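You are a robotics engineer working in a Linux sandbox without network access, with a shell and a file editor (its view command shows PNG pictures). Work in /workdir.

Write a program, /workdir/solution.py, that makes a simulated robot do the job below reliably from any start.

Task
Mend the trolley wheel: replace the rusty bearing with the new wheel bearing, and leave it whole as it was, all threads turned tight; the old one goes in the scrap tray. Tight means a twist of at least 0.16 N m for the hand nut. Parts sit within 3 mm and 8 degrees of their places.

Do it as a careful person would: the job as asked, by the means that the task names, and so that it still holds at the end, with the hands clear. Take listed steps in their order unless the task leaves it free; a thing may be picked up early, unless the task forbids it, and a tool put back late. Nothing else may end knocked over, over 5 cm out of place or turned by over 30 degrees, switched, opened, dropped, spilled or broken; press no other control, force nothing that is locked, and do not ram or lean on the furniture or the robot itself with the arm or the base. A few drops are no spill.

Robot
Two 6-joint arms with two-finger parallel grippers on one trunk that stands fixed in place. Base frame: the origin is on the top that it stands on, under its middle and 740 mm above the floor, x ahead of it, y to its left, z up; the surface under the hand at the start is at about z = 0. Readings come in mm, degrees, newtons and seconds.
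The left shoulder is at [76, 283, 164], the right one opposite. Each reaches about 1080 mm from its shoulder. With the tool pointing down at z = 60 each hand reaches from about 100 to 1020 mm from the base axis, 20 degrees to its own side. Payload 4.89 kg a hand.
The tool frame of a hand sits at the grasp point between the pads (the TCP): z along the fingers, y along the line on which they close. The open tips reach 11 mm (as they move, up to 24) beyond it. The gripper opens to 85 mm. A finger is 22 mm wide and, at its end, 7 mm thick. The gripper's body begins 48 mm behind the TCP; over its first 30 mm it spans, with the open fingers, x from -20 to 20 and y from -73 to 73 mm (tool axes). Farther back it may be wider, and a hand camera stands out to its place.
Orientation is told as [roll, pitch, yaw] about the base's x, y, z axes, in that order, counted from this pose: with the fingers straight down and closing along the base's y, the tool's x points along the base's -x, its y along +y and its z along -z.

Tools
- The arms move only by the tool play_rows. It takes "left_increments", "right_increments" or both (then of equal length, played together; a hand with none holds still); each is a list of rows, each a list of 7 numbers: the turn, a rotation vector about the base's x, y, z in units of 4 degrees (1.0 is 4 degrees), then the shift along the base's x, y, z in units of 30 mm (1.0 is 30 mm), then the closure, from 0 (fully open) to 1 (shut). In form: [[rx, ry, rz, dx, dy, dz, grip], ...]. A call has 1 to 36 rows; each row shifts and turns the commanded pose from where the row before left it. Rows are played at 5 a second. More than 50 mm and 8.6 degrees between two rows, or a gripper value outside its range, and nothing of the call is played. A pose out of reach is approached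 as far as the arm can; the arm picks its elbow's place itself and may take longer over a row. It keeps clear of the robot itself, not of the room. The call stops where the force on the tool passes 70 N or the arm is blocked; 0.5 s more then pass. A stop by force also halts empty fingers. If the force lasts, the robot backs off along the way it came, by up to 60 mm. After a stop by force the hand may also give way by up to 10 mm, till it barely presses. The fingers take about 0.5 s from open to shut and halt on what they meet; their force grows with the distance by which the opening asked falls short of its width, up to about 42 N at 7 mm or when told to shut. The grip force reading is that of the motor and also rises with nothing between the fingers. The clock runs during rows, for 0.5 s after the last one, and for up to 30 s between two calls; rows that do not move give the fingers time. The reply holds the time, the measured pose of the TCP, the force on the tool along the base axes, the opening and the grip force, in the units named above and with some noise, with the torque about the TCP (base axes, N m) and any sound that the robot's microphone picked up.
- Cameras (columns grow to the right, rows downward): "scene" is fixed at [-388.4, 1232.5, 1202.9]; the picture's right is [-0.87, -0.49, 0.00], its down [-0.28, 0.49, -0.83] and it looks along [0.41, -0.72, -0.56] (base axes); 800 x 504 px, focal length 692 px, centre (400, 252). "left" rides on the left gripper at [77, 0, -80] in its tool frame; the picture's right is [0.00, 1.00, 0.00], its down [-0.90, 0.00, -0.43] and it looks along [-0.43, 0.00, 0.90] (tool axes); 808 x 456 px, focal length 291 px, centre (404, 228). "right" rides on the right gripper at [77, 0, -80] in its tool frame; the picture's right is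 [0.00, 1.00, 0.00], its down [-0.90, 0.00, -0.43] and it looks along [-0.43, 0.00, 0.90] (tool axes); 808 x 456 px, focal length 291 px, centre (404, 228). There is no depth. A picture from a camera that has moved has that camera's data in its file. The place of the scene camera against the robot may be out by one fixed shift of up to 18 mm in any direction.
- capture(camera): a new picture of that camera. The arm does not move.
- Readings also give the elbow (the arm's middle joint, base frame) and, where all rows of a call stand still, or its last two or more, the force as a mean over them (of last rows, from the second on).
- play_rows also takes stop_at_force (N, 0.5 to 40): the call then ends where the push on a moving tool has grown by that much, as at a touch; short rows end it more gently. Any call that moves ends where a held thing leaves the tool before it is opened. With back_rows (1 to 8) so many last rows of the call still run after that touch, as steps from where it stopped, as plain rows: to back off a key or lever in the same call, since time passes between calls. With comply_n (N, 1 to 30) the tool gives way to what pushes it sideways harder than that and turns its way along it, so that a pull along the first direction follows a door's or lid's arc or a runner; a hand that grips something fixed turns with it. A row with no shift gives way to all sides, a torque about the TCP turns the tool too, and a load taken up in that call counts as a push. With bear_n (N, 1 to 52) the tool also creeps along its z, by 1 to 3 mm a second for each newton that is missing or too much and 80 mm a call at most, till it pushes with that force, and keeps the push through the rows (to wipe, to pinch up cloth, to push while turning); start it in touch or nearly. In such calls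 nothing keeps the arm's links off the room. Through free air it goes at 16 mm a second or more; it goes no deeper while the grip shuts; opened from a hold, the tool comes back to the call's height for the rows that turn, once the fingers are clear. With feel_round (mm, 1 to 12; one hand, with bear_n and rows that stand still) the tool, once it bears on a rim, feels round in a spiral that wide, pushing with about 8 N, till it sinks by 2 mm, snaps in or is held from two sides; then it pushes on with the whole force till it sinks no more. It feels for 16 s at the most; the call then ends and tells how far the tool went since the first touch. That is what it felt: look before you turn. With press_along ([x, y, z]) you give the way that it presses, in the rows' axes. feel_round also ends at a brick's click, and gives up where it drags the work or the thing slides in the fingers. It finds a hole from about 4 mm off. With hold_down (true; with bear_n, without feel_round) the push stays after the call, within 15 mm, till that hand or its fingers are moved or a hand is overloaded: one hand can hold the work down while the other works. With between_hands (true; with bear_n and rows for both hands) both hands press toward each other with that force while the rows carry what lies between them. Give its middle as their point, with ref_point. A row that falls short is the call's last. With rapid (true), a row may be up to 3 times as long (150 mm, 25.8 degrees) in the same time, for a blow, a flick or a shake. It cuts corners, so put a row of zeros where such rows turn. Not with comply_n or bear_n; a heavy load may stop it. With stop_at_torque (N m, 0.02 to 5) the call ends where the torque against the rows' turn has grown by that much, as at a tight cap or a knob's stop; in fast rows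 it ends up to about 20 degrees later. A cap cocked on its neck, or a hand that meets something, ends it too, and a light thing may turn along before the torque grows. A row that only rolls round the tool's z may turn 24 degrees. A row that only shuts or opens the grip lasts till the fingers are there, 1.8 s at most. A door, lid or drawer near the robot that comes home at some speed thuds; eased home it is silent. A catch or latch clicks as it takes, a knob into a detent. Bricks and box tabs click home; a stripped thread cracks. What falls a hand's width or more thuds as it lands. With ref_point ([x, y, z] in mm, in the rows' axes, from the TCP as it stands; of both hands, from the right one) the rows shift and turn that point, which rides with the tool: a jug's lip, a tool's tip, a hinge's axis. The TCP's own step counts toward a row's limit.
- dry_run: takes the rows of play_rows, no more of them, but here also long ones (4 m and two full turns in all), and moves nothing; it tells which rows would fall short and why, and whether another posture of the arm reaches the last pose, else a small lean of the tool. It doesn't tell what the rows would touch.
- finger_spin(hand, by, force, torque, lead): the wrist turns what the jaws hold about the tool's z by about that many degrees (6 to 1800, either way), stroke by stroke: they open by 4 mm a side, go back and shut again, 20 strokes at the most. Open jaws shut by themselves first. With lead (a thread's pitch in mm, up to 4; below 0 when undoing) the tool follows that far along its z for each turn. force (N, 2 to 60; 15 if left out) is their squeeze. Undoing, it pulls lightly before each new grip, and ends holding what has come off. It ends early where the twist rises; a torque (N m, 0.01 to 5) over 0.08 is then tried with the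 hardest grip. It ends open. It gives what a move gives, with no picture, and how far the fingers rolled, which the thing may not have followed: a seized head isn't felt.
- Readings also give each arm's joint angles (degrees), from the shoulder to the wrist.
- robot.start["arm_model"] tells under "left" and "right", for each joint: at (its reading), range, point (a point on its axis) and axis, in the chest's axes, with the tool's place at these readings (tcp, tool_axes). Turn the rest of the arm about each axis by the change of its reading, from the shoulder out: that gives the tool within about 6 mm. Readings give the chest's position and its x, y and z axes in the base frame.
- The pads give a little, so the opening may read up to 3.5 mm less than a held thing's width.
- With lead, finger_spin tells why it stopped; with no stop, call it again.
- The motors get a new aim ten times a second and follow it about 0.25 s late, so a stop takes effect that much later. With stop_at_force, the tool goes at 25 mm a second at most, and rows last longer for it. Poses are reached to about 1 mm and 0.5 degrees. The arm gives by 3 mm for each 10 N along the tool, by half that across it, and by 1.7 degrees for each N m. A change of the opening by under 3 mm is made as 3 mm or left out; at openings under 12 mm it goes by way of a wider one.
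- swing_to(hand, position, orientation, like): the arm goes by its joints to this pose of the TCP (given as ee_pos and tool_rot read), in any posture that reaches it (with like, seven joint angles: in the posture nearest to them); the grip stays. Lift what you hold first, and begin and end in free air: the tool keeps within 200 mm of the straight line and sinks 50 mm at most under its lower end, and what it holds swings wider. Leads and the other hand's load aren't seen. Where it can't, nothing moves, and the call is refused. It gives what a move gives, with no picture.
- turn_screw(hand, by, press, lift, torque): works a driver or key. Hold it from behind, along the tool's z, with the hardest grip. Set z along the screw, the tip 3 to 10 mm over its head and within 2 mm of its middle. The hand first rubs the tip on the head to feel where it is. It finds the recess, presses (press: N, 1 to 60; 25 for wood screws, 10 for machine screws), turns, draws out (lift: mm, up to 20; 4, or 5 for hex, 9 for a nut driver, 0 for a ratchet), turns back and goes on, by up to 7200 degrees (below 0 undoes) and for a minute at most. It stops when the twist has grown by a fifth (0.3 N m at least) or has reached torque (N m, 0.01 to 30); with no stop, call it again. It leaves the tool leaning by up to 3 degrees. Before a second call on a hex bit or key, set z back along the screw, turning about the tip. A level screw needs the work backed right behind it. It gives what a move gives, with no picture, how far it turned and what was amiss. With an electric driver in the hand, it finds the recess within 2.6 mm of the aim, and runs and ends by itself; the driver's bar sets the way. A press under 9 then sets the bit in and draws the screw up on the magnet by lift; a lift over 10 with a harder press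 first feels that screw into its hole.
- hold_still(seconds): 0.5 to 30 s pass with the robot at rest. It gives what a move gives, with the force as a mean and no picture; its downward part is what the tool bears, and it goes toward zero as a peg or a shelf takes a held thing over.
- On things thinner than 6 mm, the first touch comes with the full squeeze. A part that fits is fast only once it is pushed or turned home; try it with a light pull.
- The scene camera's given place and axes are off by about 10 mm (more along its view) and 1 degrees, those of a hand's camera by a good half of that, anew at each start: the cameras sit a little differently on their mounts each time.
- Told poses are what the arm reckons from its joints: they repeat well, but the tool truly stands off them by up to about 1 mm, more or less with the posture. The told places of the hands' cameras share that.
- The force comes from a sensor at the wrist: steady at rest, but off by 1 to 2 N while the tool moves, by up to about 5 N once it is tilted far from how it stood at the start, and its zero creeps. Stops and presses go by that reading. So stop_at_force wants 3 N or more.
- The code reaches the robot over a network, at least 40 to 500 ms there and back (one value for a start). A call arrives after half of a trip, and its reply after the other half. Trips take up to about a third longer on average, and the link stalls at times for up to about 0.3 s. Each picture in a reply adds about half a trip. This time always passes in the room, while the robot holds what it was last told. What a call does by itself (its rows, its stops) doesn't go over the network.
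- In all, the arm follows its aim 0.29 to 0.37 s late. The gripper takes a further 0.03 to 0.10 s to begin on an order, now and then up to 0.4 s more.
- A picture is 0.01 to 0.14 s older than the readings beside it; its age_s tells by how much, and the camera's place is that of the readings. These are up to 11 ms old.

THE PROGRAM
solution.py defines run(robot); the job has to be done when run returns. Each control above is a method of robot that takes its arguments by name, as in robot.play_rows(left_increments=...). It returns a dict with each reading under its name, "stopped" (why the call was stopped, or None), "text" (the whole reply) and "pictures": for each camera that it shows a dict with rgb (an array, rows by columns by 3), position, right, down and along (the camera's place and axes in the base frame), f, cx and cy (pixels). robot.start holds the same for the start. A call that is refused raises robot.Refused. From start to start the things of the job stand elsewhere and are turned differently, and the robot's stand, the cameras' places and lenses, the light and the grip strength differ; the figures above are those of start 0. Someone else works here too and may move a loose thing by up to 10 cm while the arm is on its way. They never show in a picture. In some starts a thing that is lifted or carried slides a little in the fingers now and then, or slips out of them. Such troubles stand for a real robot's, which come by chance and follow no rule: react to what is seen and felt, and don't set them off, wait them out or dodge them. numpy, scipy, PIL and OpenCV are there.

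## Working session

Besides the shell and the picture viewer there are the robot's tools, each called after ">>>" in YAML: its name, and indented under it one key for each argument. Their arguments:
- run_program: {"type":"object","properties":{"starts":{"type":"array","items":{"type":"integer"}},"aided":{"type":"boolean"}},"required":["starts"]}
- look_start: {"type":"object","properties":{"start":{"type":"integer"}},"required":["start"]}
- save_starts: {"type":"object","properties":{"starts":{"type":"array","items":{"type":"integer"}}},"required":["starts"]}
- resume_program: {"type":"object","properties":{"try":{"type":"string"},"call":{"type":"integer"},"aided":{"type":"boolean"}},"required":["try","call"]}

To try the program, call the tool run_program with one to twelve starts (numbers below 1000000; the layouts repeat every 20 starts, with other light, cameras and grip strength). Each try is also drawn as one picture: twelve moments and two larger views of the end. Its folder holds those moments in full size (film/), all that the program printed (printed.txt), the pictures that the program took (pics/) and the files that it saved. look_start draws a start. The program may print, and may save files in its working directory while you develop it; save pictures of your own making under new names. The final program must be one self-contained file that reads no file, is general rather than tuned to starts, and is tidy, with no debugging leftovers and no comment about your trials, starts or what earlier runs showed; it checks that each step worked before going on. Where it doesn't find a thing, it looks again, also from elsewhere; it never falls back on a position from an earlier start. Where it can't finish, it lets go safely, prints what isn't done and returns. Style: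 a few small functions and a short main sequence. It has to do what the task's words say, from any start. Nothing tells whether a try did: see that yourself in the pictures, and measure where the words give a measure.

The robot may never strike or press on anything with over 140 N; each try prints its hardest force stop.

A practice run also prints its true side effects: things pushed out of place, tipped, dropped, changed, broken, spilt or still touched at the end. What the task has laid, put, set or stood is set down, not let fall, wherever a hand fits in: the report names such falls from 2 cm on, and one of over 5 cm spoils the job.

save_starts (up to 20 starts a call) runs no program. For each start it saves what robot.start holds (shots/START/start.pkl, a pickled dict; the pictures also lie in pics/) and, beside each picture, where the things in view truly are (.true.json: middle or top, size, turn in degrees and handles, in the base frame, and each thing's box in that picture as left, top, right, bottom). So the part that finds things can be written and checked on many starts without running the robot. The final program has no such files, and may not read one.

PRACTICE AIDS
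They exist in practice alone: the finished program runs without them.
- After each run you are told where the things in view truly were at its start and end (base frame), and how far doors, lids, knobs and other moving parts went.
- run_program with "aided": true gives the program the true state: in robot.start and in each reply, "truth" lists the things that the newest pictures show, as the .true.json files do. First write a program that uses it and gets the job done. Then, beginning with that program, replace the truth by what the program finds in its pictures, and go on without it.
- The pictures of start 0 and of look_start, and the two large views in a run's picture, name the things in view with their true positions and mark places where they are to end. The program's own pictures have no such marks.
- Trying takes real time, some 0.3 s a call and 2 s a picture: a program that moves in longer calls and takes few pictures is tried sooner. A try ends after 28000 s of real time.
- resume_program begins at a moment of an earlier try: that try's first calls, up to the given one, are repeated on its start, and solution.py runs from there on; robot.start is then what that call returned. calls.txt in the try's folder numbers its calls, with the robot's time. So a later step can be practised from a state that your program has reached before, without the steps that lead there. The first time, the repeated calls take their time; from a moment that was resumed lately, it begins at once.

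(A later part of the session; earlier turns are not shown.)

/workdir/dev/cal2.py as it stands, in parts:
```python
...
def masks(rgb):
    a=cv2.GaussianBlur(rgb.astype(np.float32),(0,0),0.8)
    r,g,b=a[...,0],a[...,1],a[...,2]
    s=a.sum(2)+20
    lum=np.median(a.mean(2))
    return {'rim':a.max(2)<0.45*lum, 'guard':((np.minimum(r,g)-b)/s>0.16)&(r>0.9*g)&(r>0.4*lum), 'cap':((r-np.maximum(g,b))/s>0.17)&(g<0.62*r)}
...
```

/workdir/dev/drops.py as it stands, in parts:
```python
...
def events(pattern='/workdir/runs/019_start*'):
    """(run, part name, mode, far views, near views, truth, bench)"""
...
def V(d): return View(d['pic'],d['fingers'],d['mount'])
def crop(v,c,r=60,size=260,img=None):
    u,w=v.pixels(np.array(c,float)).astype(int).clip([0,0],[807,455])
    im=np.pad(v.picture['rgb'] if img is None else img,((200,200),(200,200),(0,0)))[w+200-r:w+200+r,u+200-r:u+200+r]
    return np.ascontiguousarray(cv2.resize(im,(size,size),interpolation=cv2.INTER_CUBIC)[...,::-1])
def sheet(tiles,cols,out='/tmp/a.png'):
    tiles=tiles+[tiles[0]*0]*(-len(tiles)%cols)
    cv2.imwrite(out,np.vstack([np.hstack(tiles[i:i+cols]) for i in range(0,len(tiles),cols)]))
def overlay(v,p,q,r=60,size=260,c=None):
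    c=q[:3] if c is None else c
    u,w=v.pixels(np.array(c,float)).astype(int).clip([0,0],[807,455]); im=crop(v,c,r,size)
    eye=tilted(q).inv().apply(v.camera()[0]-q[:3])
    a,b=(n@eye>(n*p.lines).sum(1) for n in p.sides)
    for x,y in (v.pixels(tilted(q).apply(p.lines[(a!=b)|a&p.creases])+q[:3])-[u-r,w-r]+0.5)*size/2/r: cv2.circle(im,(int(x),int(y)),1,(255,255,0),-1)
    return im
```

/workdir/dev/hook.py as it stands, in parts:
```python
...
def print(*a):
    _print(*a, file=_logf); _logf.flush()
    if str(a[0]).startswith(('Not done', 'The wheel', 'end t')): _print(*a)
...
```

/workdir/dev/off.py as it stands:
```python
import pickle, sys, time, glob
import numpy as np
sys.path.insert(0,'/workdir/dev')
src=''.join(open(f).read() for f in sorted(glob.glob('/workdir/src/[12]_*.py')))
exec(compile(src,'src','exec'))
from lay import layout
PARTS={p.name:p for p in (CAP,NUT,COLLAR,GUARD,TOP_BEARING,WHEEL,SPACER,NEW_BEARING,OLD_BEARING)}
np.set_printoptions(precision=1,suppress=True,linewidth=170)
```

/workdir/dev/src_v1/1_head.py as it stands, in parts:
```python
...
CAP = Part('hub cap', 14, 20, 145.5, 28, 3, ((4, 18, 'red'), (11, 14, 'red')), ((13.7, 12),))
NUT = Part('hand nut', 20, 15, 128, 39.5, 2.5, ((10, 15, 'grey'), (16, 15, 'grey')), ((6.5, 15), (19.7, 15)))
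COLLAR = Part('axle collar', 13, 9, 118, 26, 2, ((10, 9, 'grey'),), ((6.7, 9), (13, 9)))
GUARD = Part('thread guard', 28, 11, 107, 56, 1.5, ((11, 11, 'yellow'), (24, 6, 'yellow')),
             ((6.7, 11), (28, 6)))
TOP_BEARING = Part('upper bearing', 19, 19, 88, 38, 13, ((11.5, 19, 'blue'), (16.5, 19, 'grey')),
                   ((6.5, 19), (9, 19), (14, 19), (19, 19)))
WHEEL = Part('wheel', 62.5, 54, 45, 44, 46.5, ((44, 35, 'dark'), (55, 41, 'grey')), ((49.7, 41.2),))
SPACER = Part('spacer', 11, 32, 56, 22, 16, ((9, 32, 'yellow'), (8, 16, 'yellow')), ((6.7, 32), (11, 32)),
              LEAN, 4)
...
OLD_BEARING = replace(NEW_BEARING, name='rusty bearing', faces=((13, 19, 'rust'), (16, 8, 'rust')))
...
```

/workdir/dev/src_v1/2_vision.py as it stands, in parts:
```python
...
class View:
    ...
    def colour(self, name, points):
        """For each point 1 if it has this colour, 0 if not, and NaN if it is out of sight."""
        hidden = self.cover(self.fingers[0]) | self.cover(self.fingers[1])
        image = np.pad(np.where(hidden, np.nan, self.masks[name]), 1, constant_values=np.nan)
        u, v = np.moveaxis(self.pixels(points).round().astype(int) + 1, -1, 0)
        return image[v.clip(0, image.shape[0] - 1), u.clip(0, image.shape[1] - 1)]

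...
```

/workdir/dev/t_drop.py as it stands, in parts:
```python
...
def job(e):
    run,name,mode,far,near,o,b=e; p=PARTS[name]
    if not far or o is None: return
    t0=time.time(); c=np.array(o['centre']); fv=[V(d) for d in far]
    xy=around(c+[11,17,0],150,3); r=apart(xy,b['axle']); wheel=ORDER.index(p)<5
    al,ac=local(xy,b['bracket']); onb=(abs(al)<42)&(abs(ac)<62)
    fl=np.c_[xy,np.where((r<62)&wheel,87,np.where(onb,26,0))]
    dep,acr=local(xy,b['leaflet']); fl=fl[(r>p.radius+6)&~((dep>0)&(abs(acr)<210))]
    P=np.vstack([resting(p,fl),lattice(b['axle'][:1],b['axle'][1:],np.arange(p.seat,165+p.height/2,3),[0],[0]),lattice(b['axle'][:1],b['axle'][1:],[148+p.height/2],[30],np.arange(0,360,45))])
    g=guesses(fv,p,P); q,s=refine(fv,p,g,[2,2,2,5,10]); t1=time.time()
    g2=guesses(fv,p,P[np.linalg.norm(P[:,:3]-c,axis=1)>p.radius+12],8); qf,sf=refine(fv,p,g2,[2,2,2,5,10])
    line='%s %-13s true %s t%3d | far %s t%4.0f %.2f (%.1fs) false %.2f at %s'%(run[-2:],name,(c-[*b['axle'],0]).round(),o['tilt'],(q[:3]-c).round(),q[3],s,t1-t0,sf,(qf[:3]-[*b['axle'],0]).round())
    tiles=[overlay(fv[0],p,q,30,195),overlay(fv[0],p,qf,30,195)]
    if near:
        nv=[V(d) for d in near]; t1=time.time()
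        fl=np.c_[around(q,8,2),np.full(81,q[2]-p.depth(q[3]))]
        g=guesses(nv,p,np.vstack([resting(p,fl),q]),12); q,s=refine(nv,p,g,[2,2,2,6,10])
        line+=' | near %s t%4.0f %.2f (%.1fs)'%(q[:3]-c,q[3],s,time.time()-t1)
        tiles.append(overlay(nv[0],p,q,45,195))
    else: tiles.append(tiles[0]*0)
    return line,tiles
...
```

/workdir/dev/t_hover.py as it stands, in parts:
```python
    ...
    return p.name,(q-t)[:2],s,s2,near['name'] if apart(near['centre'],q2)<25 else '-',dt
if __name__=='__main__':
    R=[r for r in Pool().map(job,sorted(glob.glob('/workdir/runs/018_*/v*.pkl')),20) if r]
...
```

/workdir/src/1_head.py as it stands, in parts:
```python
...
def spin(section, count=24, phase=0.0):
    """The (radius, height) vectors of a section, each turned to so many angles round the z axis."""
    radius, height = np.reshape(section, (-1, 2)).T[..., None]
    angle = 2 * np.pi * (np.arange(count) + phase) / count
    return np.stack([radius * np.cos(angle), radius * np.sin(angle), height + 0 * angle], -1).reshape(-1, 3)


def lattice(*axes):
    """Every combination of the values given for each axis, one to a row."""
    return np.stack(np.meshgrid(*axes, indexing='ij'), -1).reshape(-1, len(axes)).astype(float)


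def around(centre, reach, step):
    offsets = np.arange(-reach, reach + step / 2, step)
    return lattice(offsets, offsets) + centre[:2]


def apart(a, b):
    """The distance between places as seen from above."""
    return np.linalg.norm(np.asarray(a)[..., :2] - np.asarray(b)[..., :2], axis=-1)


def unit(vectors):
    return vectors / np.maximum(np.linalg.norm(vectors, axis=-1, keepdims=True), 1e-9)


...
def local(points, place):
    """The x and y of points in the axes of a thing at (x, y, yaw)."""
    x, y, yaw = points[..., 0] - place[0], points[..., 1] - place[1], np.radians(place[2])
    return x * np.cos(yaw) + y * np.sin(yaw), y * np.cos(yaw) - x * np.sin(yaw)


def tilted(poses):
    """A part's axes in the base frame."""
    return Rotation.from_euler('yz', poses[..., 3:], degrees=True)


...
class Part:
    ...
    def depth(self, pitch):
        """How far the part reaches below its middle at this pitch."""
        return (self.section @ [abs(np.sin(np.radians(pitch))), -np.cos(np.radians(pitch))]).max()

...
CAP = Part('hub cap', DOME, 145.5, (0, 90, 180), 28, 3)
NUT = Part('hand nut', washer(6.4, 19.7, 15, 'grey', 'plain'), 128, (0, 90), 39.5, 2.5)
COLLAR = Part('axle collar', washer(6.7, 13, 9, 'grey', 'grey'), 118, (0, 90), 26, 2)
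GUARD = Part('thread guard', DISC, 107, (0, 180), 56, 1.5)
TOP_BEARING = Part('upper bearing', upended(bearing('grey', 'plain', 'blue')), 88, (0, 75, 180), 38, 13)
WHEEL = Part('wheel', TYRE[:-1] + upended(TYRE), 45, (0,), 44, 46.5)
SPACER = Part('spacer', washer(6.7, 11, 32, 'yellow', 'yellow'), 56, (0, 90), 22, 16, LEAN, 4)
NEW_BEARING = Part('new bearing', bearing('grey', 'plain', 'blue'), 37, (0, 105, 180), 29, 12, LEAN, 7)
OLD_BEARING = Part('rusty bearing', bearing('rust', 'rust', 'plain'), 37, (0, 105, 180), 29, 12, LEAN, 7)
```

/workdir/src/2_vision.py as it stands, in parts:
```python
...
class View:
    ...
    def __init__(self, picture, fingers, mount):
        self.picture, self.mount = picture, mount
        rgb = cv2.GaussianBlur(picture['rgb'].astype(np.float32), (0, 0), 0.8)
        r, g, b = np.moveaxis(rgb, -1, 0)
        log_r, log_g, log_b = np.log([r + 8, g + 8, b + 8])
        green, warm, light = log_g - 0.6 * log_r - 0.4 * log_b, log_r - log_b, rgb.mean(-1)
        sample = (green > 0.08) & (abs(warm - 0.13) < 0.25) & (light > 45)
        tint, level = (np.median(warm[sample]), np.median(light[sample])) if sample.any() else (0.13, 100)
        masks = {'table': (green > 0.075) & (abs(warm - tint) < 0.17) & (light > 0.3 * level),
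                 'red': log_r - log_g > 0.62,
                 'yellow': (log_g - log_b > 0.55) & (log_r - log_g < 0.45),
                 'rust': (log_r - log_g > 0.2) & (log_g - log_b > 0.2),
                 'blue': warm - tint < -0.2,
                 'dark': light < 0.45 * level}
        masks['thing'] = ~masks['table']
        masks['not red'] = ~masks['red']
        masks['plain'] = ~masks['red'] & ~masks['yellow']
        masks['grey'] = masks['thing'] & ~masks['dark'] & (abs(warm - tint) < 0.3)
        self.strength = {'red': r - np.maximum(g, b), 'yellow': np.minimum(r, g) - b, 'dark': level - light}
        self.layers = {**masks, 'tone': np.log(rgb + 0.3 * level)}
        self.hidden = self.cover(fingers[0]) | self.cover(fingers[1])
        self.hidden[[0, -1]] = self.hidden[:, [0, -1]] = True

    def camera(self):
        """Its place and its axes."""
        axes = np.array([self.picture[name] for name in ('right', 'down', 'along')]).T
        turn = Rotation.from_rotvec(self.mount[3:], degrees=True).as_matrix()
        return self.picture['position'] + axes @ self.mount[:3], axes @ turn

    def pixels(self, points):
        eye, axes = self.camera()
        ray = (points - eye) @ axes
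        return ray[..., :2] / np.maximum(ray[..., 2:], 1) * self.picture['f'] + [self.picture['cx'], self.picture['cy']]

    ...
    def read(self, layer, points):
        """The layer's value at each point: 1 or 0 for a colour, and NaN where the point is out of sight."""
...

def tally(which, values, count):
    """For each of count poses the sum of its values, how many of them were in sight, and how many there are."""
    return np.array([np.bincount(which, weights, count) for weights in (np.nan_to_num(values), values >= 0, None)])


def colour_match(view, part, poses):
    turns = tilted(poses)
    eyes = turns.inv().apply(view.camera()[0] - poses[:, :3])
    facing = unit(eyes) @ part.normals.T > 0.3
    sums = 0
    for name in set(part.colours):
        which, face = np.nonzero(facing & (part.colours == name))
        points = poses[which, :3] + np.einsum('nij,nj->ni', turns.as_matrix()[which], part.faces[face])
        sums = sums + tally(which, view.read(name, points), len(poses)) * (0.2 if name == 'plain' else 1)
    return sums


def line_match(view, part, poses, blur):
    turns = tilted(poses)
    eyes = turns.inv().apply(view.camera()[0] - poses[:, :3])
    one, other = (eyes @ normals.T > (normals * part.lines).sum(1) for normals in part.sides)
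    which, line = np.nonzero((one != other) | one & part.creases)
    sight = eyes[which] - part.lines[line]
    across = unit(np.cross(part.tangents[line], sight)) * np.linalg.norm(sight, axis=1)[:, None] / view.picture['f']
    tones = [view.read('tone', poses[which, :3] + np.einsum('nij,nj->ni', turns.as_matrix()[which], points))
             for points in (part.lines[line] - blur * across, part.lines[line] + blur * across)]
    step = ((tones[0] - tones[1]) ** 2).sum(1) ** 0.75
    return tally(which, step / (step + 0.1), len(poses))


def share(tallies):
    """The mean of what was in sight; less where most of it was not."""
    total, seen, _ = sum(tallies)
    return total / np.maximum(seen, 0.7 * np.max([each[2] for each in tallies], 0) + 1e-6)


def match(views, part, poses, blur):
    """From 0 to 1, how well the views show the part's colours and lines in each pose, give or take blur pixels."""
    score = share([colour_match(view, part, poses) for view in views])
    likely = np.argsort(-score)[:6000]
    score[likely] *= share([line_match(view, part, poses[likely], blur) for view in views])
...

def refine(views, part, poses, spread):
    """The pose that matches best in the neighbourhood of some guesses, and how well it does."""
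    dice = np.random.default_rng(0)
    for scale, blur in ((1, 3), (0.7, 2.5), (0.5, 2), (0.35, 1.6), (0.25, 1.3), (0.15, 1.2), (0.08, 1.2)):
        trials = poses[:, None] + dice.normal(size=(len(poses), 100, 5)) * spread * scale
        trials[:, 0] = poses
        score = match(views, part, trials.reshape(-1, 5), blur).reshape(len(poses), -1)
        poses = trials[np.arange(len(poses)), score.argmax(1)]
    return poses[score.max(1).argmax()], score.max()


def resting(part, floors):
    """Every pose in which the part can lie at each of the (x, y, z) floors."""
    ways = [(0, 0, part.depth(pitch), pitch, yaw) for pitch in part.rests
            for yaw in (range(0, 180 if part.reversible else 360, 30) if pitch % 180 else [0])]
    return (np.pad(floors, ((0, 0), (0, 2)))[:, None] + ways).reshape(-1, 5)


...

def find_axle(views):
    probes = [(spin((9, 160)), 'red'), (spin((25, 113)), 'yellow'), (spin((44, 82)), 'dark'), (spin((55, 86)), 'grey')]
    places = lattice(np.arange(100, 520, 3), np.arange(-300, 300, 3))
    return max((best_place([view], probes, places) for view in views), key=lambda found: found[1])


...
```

```bash
cd /workdir; python3 - <<'E'
s=open('src/2_vision.py').read()
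a=s.index('def tally('); b=s.index('def refine(')
s=s[:a]+'''def tally(which, values, count):
    """For each of count poses the sum of its values, how many of them were in sight, and how many there are."""
    return np.array([np.bincount(which, weights, count) for weights in (np.nan_to_num(values), values >= 0, None)])


def share(tallies):
    """The mean of what was in sight in some views; less where most of it was not."""
    total, seen, _ = sum(tallies)
    return total / np.maximum(seen, 0.7 * np.max([each[2] for each in tallies], 0) + 1e-6)


def face_match(view, part, poses):
    """Tally the faces toward the camera that have their colour."""
    turns = tilted(poses)
    facing = unit(turns.inv().apply(view.camera()[0] - poses[:, :3])) @ part.normals.T > 0.3
    sums = 0
    for name in set(part.colours):
        which, face = np.nonzero(facing & (part.colours == name))
        points = poses[which, :3] + np.einsum('nij,nj->ni', turns.as_matrix()[which], part.faces[face])
        sums = sums + tally(which, view.read(name, points), len(poses)) * (0.2 if name == 'plain' else 1)
    return sums


def halo_match(view, part, poses):
    """Tally the points of a ring round the part that do not have its colour."""
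    eye, axes = view.camera()
    sight = unit(poses[:, :3] - eye)
    across = unit(np.cross(sight, axes[:, 1]))
    ring = spin((np.hypot(part.radius, part.height / 2) + 3, 0), 16)
    points = poses[:, None, :3] + ring @ np.stack([across, np.cross(sight, across), sight], 1)
    return tally(np.repeat(np.arange(len(poses)), 16), 1 - view.read(part.colours[0], points).ravel(), len(poses))


def line_match(view, part, poses, blur):
    """Tally the contrast across the part's outline and creases."""
    turns = tilted(poses)
    eyes = turns.inv().apply(view.camera()[0] - poses[:, :3])
    one, other = (eyes @ normals.T > (normals * part.lines).sum(1) for normals in part.sides)
    which, line = np.nonzero((one != other) | one & part.creases)
    sight = eyes[which] - part.lines[line]
    across = unit(np.cross(part.tangents[line], sight)) * np.linalg.norm(sight, axis=1)[:, None] / view.picture['f']
    tones = [view.read('tone', poses[which, :3] + np.einsum('nij,nj->ni', turns.as_matrix()[which], points))
             for points in (part.lines[line] - blur * across, part.lines[line] + blur * across)]
    step = ((tones[0] - tones[1]) ** 2).sum(1) ** 0.75
    return tally(which, step / (step + 0.1), len(poses))


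def match(views, part, poses, blur):
    """From 0 to 1, how well the views show the part in each pose, give or take blur pixels."""
    score = share([face_match(view, part, poses) for view in views])
    likely = np.argsort(-score)[:20000]
    score[likely] *= 0.3 + 0.7 * share([halo_match(view, part, poses[likely]) for view in views])
    likely = likely[np.argsort(-score[likely])[:4000]]
    lines = np.zeros(len(poses))
    lines[likely] = share([line_match(view, part, poses[likely], blur) for view in views])
    return score * lines


'''+s[b:]
open('src/2_vision.py','w').write(s)
s=open('src/1_head.py').read()
s=s.replace("128, (0, 90)","128, (0,)").replace("118, (0, 90)","118, (0,)")
open('src/1_head.py','w').write(s)
s=open('dev/t_drop.py').read()
s=s.replace("[2,2,2,5,10]","[2,2,0,0,10]").replace("[2,2,2,6,10]","[2,2,0,0,10]")
s=s.replace("P=np.vstack([resting(p,fl),","P=resting(p,fl); P=P[(P[:,2]<60)|(P[:,3]%180==0)]; P=np.vstack([P,")
s=s.replace("    tiles=[ov","    T=resting(p,np.r_[c[:2],c[2]-p.depth(o['tilt'])][None]); T=T[abs(T[:,3]-(o['tilt'] if name!='upper bearing' else 180-o['tilt'])%(180 if p.reversible else 360))<40]; line+=' TRUE %.2f'%refine(fv,p,T,[2,2,0,0,10])[1] if len(T) else ''\n    tiles=[ov")
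open('dev/t_drop.py','w').write(s)
E
time OMP_NUM_THREADS=1 OPENBLAS_NUM_THREADS=1 python3 dev/t_drop.py 2>&1 | sed -E 's/ +/ /g; s/\.([] ])/\1/g; s/\([0-9.]+s\)//g' | tail -50
```

```text
14 hub cap true [ -0 -1 157] t 0 | far [1 1 2] t 0 0.72  false 0.27 at [-6 65 14] TRUE 0.72
14 hand nut true [ -0 -1 146] t 0 | far [ 0 -85 -138] t 0 0.24  false 0.24 at [ -0 -86 8] TRUE 0.15
15 hand nut true [ 13 -124 8] t 0 | far [-1 -0 -0] t 0 0.72  false 0.62 at [ -82 -264 8] TRUE 0.71 | near [-0.5 -0 -0.5] t 0 0.72 
15 axle collar true [ 2 2 155] t 39 | far [-1 -1 -2] t 30 0.55  false 0.30 at [-2 66 4] TRUE 0.55
15 thread guard true [ 0 0 113] t 0 | far [-1 0 -0] t 0 0.47  false 0.29 at [ -3 -3 154] TRUE 0.48
15 upper bearing true [ 0 0 98] t180 | far [ -43 -107 -80] t 75 0.58  false 0.58 at [ -44 -102 18] TRUE 0.61
15 upper bearing true [-38 8 106] t 18 | far [ 95 -66 -88] t 75 0.68  false 0.68 at [ 57 -58 18] TRUE 0.49 | near [ 80.1 -60.6 -88 ] t 75 0.35 
15 wheel true [ 1 0 72] t 0 | far [-1 -1 3] t 0 0.48  false 0.15 at [ 1 -6 147] TRUE 0.50
15 wheel true [ 137 -228 27] t 0 | far [-0 1 0] t 0 0.62  false 0.15 at [ 28 -54 27] TRUE 0.62 | near [-0.6 -0.3 0 ] t 0 0.52 
15 spacer true [ 2 4 164] t 21 | far [-2 -1 0] t 30 0.54  false 0.32 at [ 0 19 42] TRUE 0.59 | near [-1.9 -1.3 0 ] t 30 0.53 
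15 rusty bearing true [ 0 0 47] t 0 | far [-17 4 -3] t 105 0.40  false 0.27 at [ 11 -23 44] TRUE 0.27
15 rusty bearing true [ 166 -426 10] t180 | far [-0 0 -0] t 180 0.74  false 0.26 at [ 179 -416 18] TRUE 0.74 | near [-0.3 0.4 -0.5] t 180 0.71 
16 hub cap true [ -96 -116 14] t 90 | far [-1 -0 -0] t 90 0.71  false 0.14 at [ -85 -121 14] TRUE 0.71 | near [-0.8 0.5 -0.2] t 90 0.67 
16 hand nut true [-198 58 8] t 0 | far [-0 1 -0] t 0 0.85  false 0.28 at [ 4 -0 138] TRUE 0.85 | near [ 0.1 0.5 -0.5] t 0 0.66 
16 axle collar true [ -0 -1 123] t 0 | far [ 0 1 -0] t 0 0.66  false 0.31 at [ -7 -1 150] TRUE 0.67
16 axle collar true [-33 -41 92] t180 | far [-0 1 -0] t 0 0.43  false 0.34 at [ 1 -69 4] TRUE 0.43 | near [-0.9 0.5 -0.5] t 0 0.48 
16 thread guard true [-155 98 6] t 0 | far [-1 2 -0] t 180 0.75  false 0.09 at [-181 78 6] TRUE 0.70 | near [-0.4 0.9 -0.5] t 0 0.70 
16 upper bearing true [-115 -4 10] t 0 | far [-12 117 8] t 75 0.56  false 0.56 at [-127 113 18] TRUE 0.50 | near [ -7.3 103.3 8 ] t 75 0.41 
16 wheel true [ 7 211 27] t 0 | far [-1 1 0] t 0 0.63  false 0.08 at [ 2 82 27] TRUE 0.63 | near [-0.4 0.5 0 ] t 0 0.54 
16 spacer true [-0 -1 72] t 0 | far [-144 106 -61] t 90 0.47  false 0.49 at [-144 103 11] TRUE 0.31
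16 rusty bearing true [ 27 -159 10] t180 | far [-0 1 -0] t 180 0.70  false 0.49 at [ 108 -285 18] TRUE 0.70 | near [-0.4 0.5 -0.5] t 180 0.71 
17 hub cap true [ -40 -173 10] t 0 | far [ 0 -1 0] t 0 0.78  false 0.39 at [ 3 -121 14] TRUE 0.78 | near [-0.5 -0.9 0.2] t 0 0.72 
18 hub cap true [ -48 -167 10] t 0 | far [-0 1 0] t 0 0.77  false 0.39 at [ 51 -215 14] TRUE 0.77 | near [-0.2 0 0.2] t 0 0.68 
18 hand nut true [-170 -75 8] t 0 | far [ 0 0 -0] t 0 0.76  false 0.31 at [ -3 1 136] TRUE 0.77 | near [-0.1 -0.8 -0.5] t 0 0.71 
18 axle collar true [-91 122 5] t 0 | far [-1 1 -0] t 0 0.55  false 0.29 at [ -3 -2 138] TRUE 0.55 | near [-1.1 -0 -0.5] t 0 0.58 
18 thread guard true [ -6 -234 6] t 0 | far [-1 1 -0] t 180 0.79  false 0.13 at [ -34 -247 6] TRUE 0.71 | near [-1 0.5 -0.5] t 0 0.67 
18 upper bearing true [-31 -33 96] t 0 | far [ 85 -35 -78] t 75 0.48  false 0.48 at [ 54 -69 18] TRUE 0.41 | near [ 81.5 -39.1 -78 ] t 75 0.31 
19 hub cap true [-110 -343 14] t 90 | far [-2 1 -0] t 90 0.58  false 0.53 at [ -75 -371 14] TRUE 0.58 | near [ 0.2 -0.5 -0.2] t 90 0.58 
19 hand nut true [-154 -97 8] t 0 | far [-0 1 -0] t 0 0.81  false 0.30 at [ 10 -175 8] TRUE 0.80 | near [-0.1 0.5 -0.5] t 0 0.34 
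19 axle collar true [-149 -206 5] t180 | far [-0 1 -0] t 0 0.63  false 0.34 at [ 1 -70 4] TRUE 0.63 | near [-0.1 0.8 -0.5] t 0 0.61 
19 thread guard true [ 31 -266 6] t 0 | far [ 1 0 -0] t 180 0.78  false 0.14 at [ -1 -266 6] TRUE 0.74 | near [ 0.2 0.1 -0.5] t 0 0.73 
19 upper bearing true [ -7 -35 97] t178 | far [ 55 97 -79] t 75 0.63  false 0.63 at [42 63 18] TRUE 0.60 | near [ 54.6 90.5 -79 ] t 75 0.42 
20 hub cap true [ -38 -166 10] t180 | far [-1 0 0] t 180 0.83  false 0.39 at [ 58 -204 14] TRUE 0.83 | near [0.1 0.3 0.2] t 180 0.75 
20 hand nut true [-174 -176 8] t 0 | far [-0 0 -0] t 0 0.82  false 0.34 at [-144 -61 8] TRUE 0.82 | near [-0.2 0 -0.5] t 0 0.74 
20 axle collar true [ 13 -48 92] t 0 | far [-1 -1 -0] t 0 0.66  false 0.28 at [ 0 -93 4] TRUE 0.66 | near [-0.5 -0.5 -0.5] t 0 0.52 
real	1m11.921s
user	2m12.616s
sys	0m8.202s
```

```bash
cd /workdir; python3 - <<'E'
s=open('src/2_vision.py').read()
s=s.replace("masks['plain'] = ~masks['red'] & ~masks['yellow']","masks['plain'] = 0.4 * ~(masks['red'] | masks['yellow'])")
open('src/2_vision.py','w').write(s)
s=open('src/1_head.py').read()
s=s.replace("(0, 75, 180)","(0, 80, 180)").replace("(0, 105, 180)","(0, 100, 180)")
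open('src/1_head.py','w').write(s)
E
cat > /tmp/t.py <<'E'
exec(open('/workdir/dev/drops.py').read())
tiles=[]
for run,name,mode,far,near,o,b in events():
    if not near or o is None: continue
    p=PARTS[name]; c=np.array(o['centre']); nv=[V(d) for d in near]
    if name in('thread guard','upper bearing','hand nut','hub cap'):
        res=[]
        for t in ((0,180) if not p.reversible else (0,)):
            q,s=refine(nv,p,np.r_[c,t,0][None],[2,2,0,0,0]); Q=q[None]
            res.append('t%d %.2f '%(t,s)+' '.join('(%.2f %.2f %.2f)'%(share([face_match(v,p,Q)])[0],share([halo_match(v,p,Q)])[0],share([line_match(v,p,Q,1.2)])[0]) for v in nv))
        print(run[-2:],name,o['tilt'],' | '.join(res))
        if run[-2:]=='19' and name=='hand nut' or name=='upper bearing' and o['tilt']<90:
            for v in nv[:2]: tiles+= [overlay(v,p,q,50,195),crop(v,c,50,195,np.dstack([v.layers[k]*255 for k in('grey','table','blue')]).astype(np.uint8))]
sheet(tiles,8)
E
python3 /tmp/t.py
```

```text
15 hand nut 0 t0 0.68 (0.97 0.88 0.76) (0.96 0.94 0.72) (0.97 0.94 0.77)
15 upper bearing 18 t0 0.35 (0.39 0.88 0.50) (0.81 0.88 0.59) (0.90 0.75 0.62) | t180 0.40 (0.70 0.88 0.59) (0.75 0.94 0.65) (0.75 0.75 0.59)
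16 hub cap 90 t0 0.47 (0.82 1.00 0.64) (0.75 1.00 0.44) (0.84 1.00 0.66) | t180 0.30 (0.79 1.00 0.34) (0.73 1.00 0.35) (0.85 1.00 0.45)
16 hand nut 0 t0 0.64 (0.98 1.00 0.68) (0.89 1.00 0.55) (0.96 1.00 0.79)
16 thread guard 0 t0 0.69 (1.00 1.00 0.70) (1.00 1.00 0.68) (1.00 1.00 0.70) | t180 0.66 (1.00 1.00 0.68) (1.00 1.00 0.63) (0.98 1.00 0.68)
16 upper bearing 0 t0 0.42 (0.81 1.00 0.46) (0.81 1.00 0.51) (0.79 1.00 0.60) | t180 0.56 (0.91 1.00 0.59) (0.91 1.00 0.55) (0.96 1.00 0.68)
17 hub cap 0 t0 0.72 (0.96 1.00 0.74) (0.98 1.00 0.77) (0.90 1.00 0.77) | t180 0.30 (0.90 1.00 0.36) (0.87 1.00 0.33) (0.85 1.00 0.36)
18 hub cap 0 t0 0.65 (0.90 1.00 0.73) (0.92 1.00 0.69) (0.90 1.00 0.72) | t180 0.30 (0.86 1.00 0.33) (0.89 1.00 0.35) (0.86 1.00 0.35)
18 hand nut 0 t0 0.67 (0.96 1.00 0.69) (0.97 1.00 0.60) (0.96 1.00 0.80)
18 thread guard 0 t0 0.66 (1.00 1.00 0.71) (1.00 1.00 0.71) (0.91 1.00 0.64) | t180 0.63 (1.00 1.00 0.63) (1.00 1.00 0.69) (0.93 1.00 0.62)
18 upper bearing 0 t0 0.41 (0.92 0.69 0.58) (0.81 0.56 0.61) (0.89 0.81 0.62) | t180 0.51 (0.94 0.69 0.68) (0.91 0.56 0.66) (0.94 0.81 0.75)
19 hub cap 90 t0 0.38 (0.80 0.88 0.59) (0.80 0.75 0.49) | t180 0.28 (0.79 1.00 0.46) (0.62 0.88 0.35)
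19 hand nut 0 t0 0.32 (0.02 1.00 0.08) (0.97 1.00 0.61) (0.98 1.00 0.76)
19 thread guard 0 t0 0.71 (1.00 1.00 0.70) (1.00 1.00 0.72) (1.00 1.00 0.72) | t180 0.64 (1.00 1.00 0.65) (1.00 1.00 0.66) (0.98 1.00 0.64)
19 upper bearing 178 t0 0.58 (0.96 0.81 0.76) (0.96 0.69 0.72) (0.96 0.62 0.78) | t180 0.29 (0.63 0.81 0.59) (0.63 0.62 0.56) (0.65 0.62 0.58)
20 hub cap 180 t0 0.43 (0.81 1.00 0.35) (0.96 1.00 0.72) (0.88 1.00 0.39) | t180 0.76 (1.00 1.00 0.75) (0.97 1.00 0.78) (1.00 1.00 0.75)
20 hand nut 0 t0 0.69 (0.97 1.00 0.71) (0.97 1.00 0.66) (0.97 1.00 0.76)
```

View /tmp/a.png

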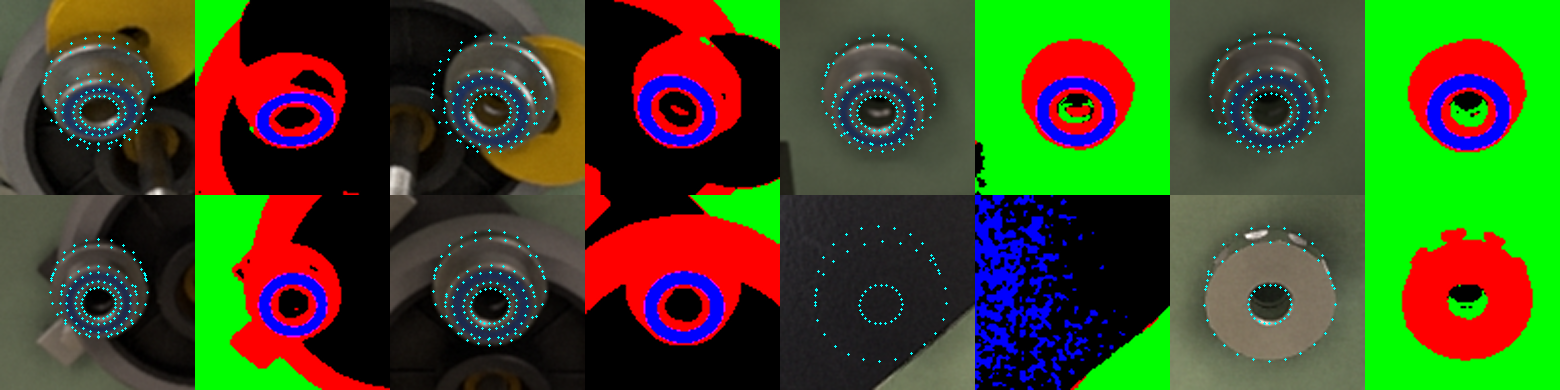

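```bash
cd /workdir; python3 - <<'E'
s=open('src/2_vision.py').read()
a=s.index('def tally('); b=s.index('def find_axle(')
s=s[:a]+'''def share(which, values, count, weights=1.0):
    """For each of count poses the mean of its values; less where most of them are out of sight."""
    total, seen, whole = (np.bincount(which, weights * each, count)
                          for each in (np.nan_to_num(values), values >= 0, np.ones(len(which))))
    return total / np.maximum(seen, 0.7 * whole + 1e-6)


def face_match(view, part, poses, blur):
    """The share of the faces toward the camera that have their colour."""
    turns = tilted(poses)
    which, face = np.nonzero(unit(turns.inv().apply(view.camera()[0] - poses[:, :3])) @ part.normals.T > 0.3)
    points = poses[which, :3] + np.einsum('nij,nj->ni', turns.as_matrix()[which], part.faces[face])
    colours, values = part.colours[face], np.zeros(len(face))
    for name in set(part.colours):
        values[colours == name] = view.read(name, points[colours == name])
    return share(which, values, len(poses), np.where(colours == 'plain', 0.2, 1))


def halo_match(view, part, poses, blur):
    """How well the part's colour ends where the part does."""
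    eye, axes = view.camera()
    sight = unit(poses[:, :3] - eye)
    across = unit(np.cross(sight, axes[:, 1]))
    ring = spin((np.hypot(part.radius, part.height / 2) + blur + 1, 0), 16)
    points = poses[:, None, :3] + ring @ np.stack([across, np.cross(sight, across), sight], 1)
    return 1 - 0.7 * np.nansum(view.read(part.colours[0], points), 1) / len(ring)


def line_match(view, part, poses, blur):
    """The contrast across the part's outline and creases."""
    turns = tilted(poses)
    eyes = turns.inv().apply(view.camera()[0] - poses[:, :3])
    one, other = (eyes @ normals.T > (normals * part.lines).sum(1) for normals in part.sides)
    which, line = np.nonzero((one != other) | one & part.creases)
    sight = eyes[which] - part.lines[line]
    across = unit(np.cross(part.tangents[line], sight)) * np.linalg.norm(sight, axis=1)[:, None] / view.picture['f']
    tones = [view.read('tone', poses[which, :3] + np.einsum('nij,nj->ni', turns.as_matrix()[which], points))
             for points in (part.lines[line] - blur * across, part.lines[line] + blur * across)]
    step = ((tones[0] - tones[1]) ** 2).sum(1) ** 0.75
    return share(which, step / (step + 0.1), len(poses))


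def match(view, part, poses, blur):
    """From 0 to 1, how well the view shows the part in each pose, give or take blur pixels."""
    probe = spin([(0.55 * part.radius, 0), (0.85 * part.radius, 0)], 4)
    coloured = np.nansum(view.read(part.colours[0], poses[:, None, :3] + probe), 1) > 0
    score = coloured * np.where(poses[:, 3] == 0, 1, 0.9)
    for test, count in ((face_match, len(poses)), (halo_match, 10000), (line_match, 2500)):
        score[np.argsort(-score)[count:]] = 0
        if score.any():
            score[score > 0] *= test(view, part, poses[score > 0], blur)
    return score


def agreed(views, part, poses, blur, witnesses):
    """The match of each pose in those few of the views that show it best."""
    return np.sort([match(view, part, poses, blur) for view in views], 0)[-witnesses:].mean(0)


def sighting(views, part, poses, witnesses=1):
    """Where near the given poses the views show the part best, and how well they do."""
    batches = np.array_split(poses, len(poses) // 100000 + 1)
    score, best = np.concatenate([agreed(views, part, batch, 3, witnesses) for batch in batches]), []
    while len(best) < 16 and score.max() > 0:
        best.append(poses[score.argmax()])
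        score[np.linalg.norm((poses - best[-1]) * [1, 1, 3, 1, 0.15], axis=1) < 10] = 0
    best, dice = np.array(best or poses[:1]), np.random.default_rng(0)
    for scale, blur in ((2, 3), (1.4, 2.5), (1, 2), (0.6, 1.5), (0.3, 1.2), (0.15, 1.2)):
        trials = best[:, None] + dice.normal(size=(len(best), 60, 5)) * scale * [1, 1, 0, 0, 5]
        trials[:, 0] = best
        score = agreed(views, part, trials.reshape(-1, 5), blur, witnesses).reshape(len(best), -1)
        best = trials[np.arange(len(best)), score.argmax(1)]
    return best[score.max(1).argmax()], score.max()


def resting(part, floors, pitches):
    """The poses in which the part lies at these pitches on each of the (x, y, z) floors."""
    ways = [(0, 0, part.depth(pitch), pitch, yaw) for pitch in pitches
            for yaw in (range(0, 180 if part.reversible else 360, 30) if pitch % 180 else [0])]
    return (np.pad(floors, ((0, 0), (0, 2)))[:, None] + ways).reshape(-1, 5)


'''+s[b:]
open('src/2_vision.py','w').write(s)
E
cat > dev/t_drop.py <<'E'
exec(open('/workdir/dev/drops.py').read())
from multiprocessing import Pool
ORDER=[CAP,NUT,COLLAR,GUARD,TOP_BEARING,WHEEL,SPACER,OLD_BEARING]
def poses(p,b,c,reach,step):
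    xy=around(c,reach,step); r=apart(xy,b['axle']); wheel=ORDER.index(p)<5
    al,ac=local(xy,b['bracket']); onb=(abs(al)<42)&(abs(ac)<62)
    fl=np.c_[xy,np.where((r<62)&wheel,87,np.where(onb,26,0))]
    dep,acr=local(xy,b['leaflet']); fl=fl[(r>p.radius+6)&~((dep>0)&(abs(acr)<210))]
    P=resting(p,fl,p.rests); P=P[(P[:,2]<60)|(P[:,3]%180==0)]
    P=np.vstack([P,lattice(b['axle'][:1],b['axle'][1:],np.arange(p.seat,165+p.height/2,2),[0],[0]),lattice(b['axle'][:1],b['axle'][1:],[148+p.height/2],[30],np.arange(0,360,45))])
    return P[apart(P,c)<reach*1.5]
def job(e):
    run,name,mode,far,near,o,b=e; p=PARTS[name]
    if not far or o is None: return
    t0=time.time(); c=np.array(o['centre']); fv=[V(d) for d in far]
    P=poses(p,b,c+[11,17,0],150,4)
    q,s=sighting(fv,p,P,W); t1=time.time()
    qf,sf=sighting(fv,p,P[np.linalg.norm(P[:,:3]-c,axis=1)>p.radius+12],W)
    line='%s %-13s true %s t%3d | far %s t%4.0f %.2f (%.1fs) false %.2f t%d at %s'%(run[-2:],name,(c-[*b['axle'],0]).round(),o['tilt'],(q[:3]-c).round(),q[3],s,t1-t0,sf,qf[3],(qf[:3]-[*b['axle'],0]).round())
    if near:
        nv=[V(d) for d in near]; t1=time.time()
        q,s=sighting(nv,p,poses(p,b,c+[3,2,0],20,2),2)
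        line+=' | near %s t%4.0f %.2f (%.1fs)'%(q[:3]-c,q[3],s,time.time()-t1)
    return line
W=int(sys.argv[1])
if __name__=='__main__':
    E=list(events()); seen=set(); keep=[]
    for e in E:
        if e[5] is None: continue
        if apart(e[5]['centre'],e[6]['axle'])<2:
            if (e[1] in seen) or e[0][-2:] in('14','15'): continue
            seen.add(e[1])
        keep.append(e)
    for l in Pool().map(job,keep,1):
        if l: print(l)
E
time OMP_NUM_THREADS=1 OPENBLAS_NUM_THREADS=1 python3 dev/t_drop.py 2 2>&1 | sed -E 's/ +/ /g; s/\.([] ])/\1/g; s/\([0-9.]+s\)//g' | tail -50
```

```text
15 hand nut true [ 13 -124 8] t 0 | far [-1 -0 -0] t 0 0.71  false 0.60 t0 at [ -82 -264 8] | near [-0.4 0.1 -0.5] t 0 0.71 
15 axle collar true [ 2 2 155] t 39 | far [-1 0 -4] t 0 0.58  false 0.29 t0 at [-2 66 4]
15 upper bearing true [-38 8 106] t 18 | far [ 7 -1 -10] t 180 0.41  false 0.21 t80 at [93 49 18] | near [-1.4 0.6 -9.5] t 0 0.40 
15 wheel true [ 137 -228 27] t 0 | far [-0 1 0] t 0 0.61  false 0.13 t0 at [ 33 -61 53] | near [-0.9 0.2 0 ] t 0 0.55 
15 spacer true [ 2 4 164] t 21 | far [ 0 3 -4] t 0 0.58  false 0.31 t0 at [ 0 19 42] | near [ 0.7 3 -2 ] t 0 0.54 
15 rusty bearing true [ 166 -426 10] t180 | far [-1 2 -0] t 0 0.65  false 0.15 t100 at [ 176 -406 18] | near [-0.4 0.4 -0.5] t 180 0.62 
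16 hub cap true [ -0 -1 157] t 0 | far [1 1 1] t 0 0.71  false 0.20 t0 at [10 9 97]
16 hub cap true [ -96 -116 14] t 90 | far [-0 0 -0] t 90 0.64  false 0.08 t0 at [ -82 -109 10] | near [-0.1 0 -0.2] t 90 0.64 
16 hand nut true [ -0 -1 146] t 0 | far [ 0 0 -2] t 0 0.55  false 0.25 t0 at [165 -83 8]
16 hand nut true [-198 58 8] t 0 | far [-0 1 -0] t 0 0.84  false 0.20 t0 at [-31 -46 34] | near [-0.3 1.2 -0.5] t 0 0.72 
16 axle collar true [ -0 -1 123] t 0 | far [ 0 1 -0] t 0 0.64  false 0.33 t0 at [ 1 8 92]
16 axle collar true [-33 -41 92] t180 | far [-0 1 -0] t 0 0.43  false 0.31 t0 at [ 1 -69 4] | near [-1.1 0.9 -0.5] t 0 0.50 
16 thread guard true [ -0 -1 113] t 0 | far [-2 -0 4] t 0 0.52  false 0.32 t0 at [ -2 -8 154]
16 thread guard true [-155 98 6] t 0 | far [-0 1 -0] t 0 0.70  false 0.08 t0 at [-176 75 6] | near [-0.1 1.1 -0.5] t 0 0.71 
16 upper bearing true [-0 -1 98] t180 | far [-1 1 -0] t 0 0.60  false 0.29 t0 at [ -7 -1 130]
16 upper bearing true [-115 -4 10] t 0 | far [-0 2 -0] t 180 0.44  false 0.32 t0 at [-199 58 10] | near [-0.5 0.6 -0.5] t 180 0.54 
16 wheel true [-0 -1 72] t 0 | far [-0 0 0] t 0 0.53  false 0.13 t0 at [ 0 -5 148]
16 wheel true [ 7 211 27] t 0 | far [-1 1 0] t 0 0.63  false 0.06 t0 at [ 7 78 27] | near [-0.8 0.8 0 ] t 0 0.58 
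16 spacer true [-0 -1 72] t 0 | far [-142 101 -61] t 90 0.46  false 0.46 t90 at [-142 101 11]
16 rusty bearing true [-0 -1 47] t 0 | far [-135 97 -29] t 100 0.43  false 0.43 t100 at [-135 96 18]
16 rusty bearing true [ 27 -159 10] t180 | far [ 0 2 -0] t 0 0.64  false 0.47 t100 at [ 109 -285 18] | near [-0.2 0.3 -0.5] t 180 0.62 
17 hub cap true [ -40 -173 10] t 0 | far [ 0 -1 0] t 0 0.78  false 0.34 t90 at [ 3 -121 14] | near [-0.5 -1.2 0.2] t 0 0.73 
18 hub cap true [ -48 -167 10] t 0 | far [-0 1 0] t 0 0.77  false 0.37 t90 at [ 49 -216 14] | near [-0.5 0.2 0.2] t 0 0.70 
18 hand nut true [-170 -75 8] t 0 | far [ 0 0 -0] t 0 0.76  false 0.22 t0 at [ -5 -76 8] | near [-0.1 -0.7 -0.5] t 0 0.74 
18 axle collar true [-91 122 5] t 0 | far [-1 1 -0] t 0 0.54  false 0.26 t0 at [ 1 94 4] | near [-1.1 -0.3 -0.5] t 0 0.61 
18 thread guard true [ -6 -234 6] t 0 | far [-1 1 -0] t 180 0.70  false 0.12 t0 at [ -37 -236 6] | near [-1 0.4 -0.5] t 0 0.72 
18 upper bearing true [-31 -33 96] t 0 | far [-0 0 0] t 180 0.34  false 0.34 t0 at [-169 -76 10] | near [0.4 0.1 0.5] t 180 0.50 
19 hub cap true [-110 -343 14] t 90 | far [11 71 -0] t 90 0.33  false 0.33 t90 at [-100 -272 14] | near [ 0.5 -0.2 -0.2] t 90 0.53 
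19 hand nut true [-154 -97 8] t 0 | far [-0 1 -0] t 0 0.80  false 0.29 t0 at [ 10 -174 8] | near [-0.2 0.6 -0.5] t 0 0.71 
19 axle collar true [-149 -206 5] t180 | far [-0 1 -0] t 0 0.63  false 0.33 t0 at [ 8 -169 4] | near [ 0 0.7 -0.5] t 0 0.64 
19 thread guard true [ 31 -266 6] t 0 | far [ 0 1 -0] t 0 0.74  false 0.12 t0 at [ 4 -285 6] | near [ 0.3 0.2 -0.5] t 0 0.73 
19 upper bearing true [ -7 -35 97] t178 | far [-1 1 -0] t 0 0.58  false 0.52 t180 at [ 12 -174 10] | near [-1.1 0.3 -0.5] t 0 0.62 
20 hub cap true [ -38 -166 10] t180 | far [1 1 0] t 0 0.76  false 0.35 t90 at [ -33 -254 14] | near [-0.2 0.2 0.2] t 180 0.69 
20 hand nut true [-174 -176 8] t 0 | far [ 0 -0 -0] t 0 0.82  false 0.33 t0 at [-144 -62 8] | near [ 0 -0.2 -0.5] t 0 0.75 
20 axle collar true [ 13 -48 92] t 0 | far [-1 -1 -0] t 0 0.63  false 0.26 t0 at [ -0 -94 4] | near [-0.8 -0.3 -0.5] t 0 0.55 
real	0m33.898s
user	1m4.292s
sys	0m2.215s
```

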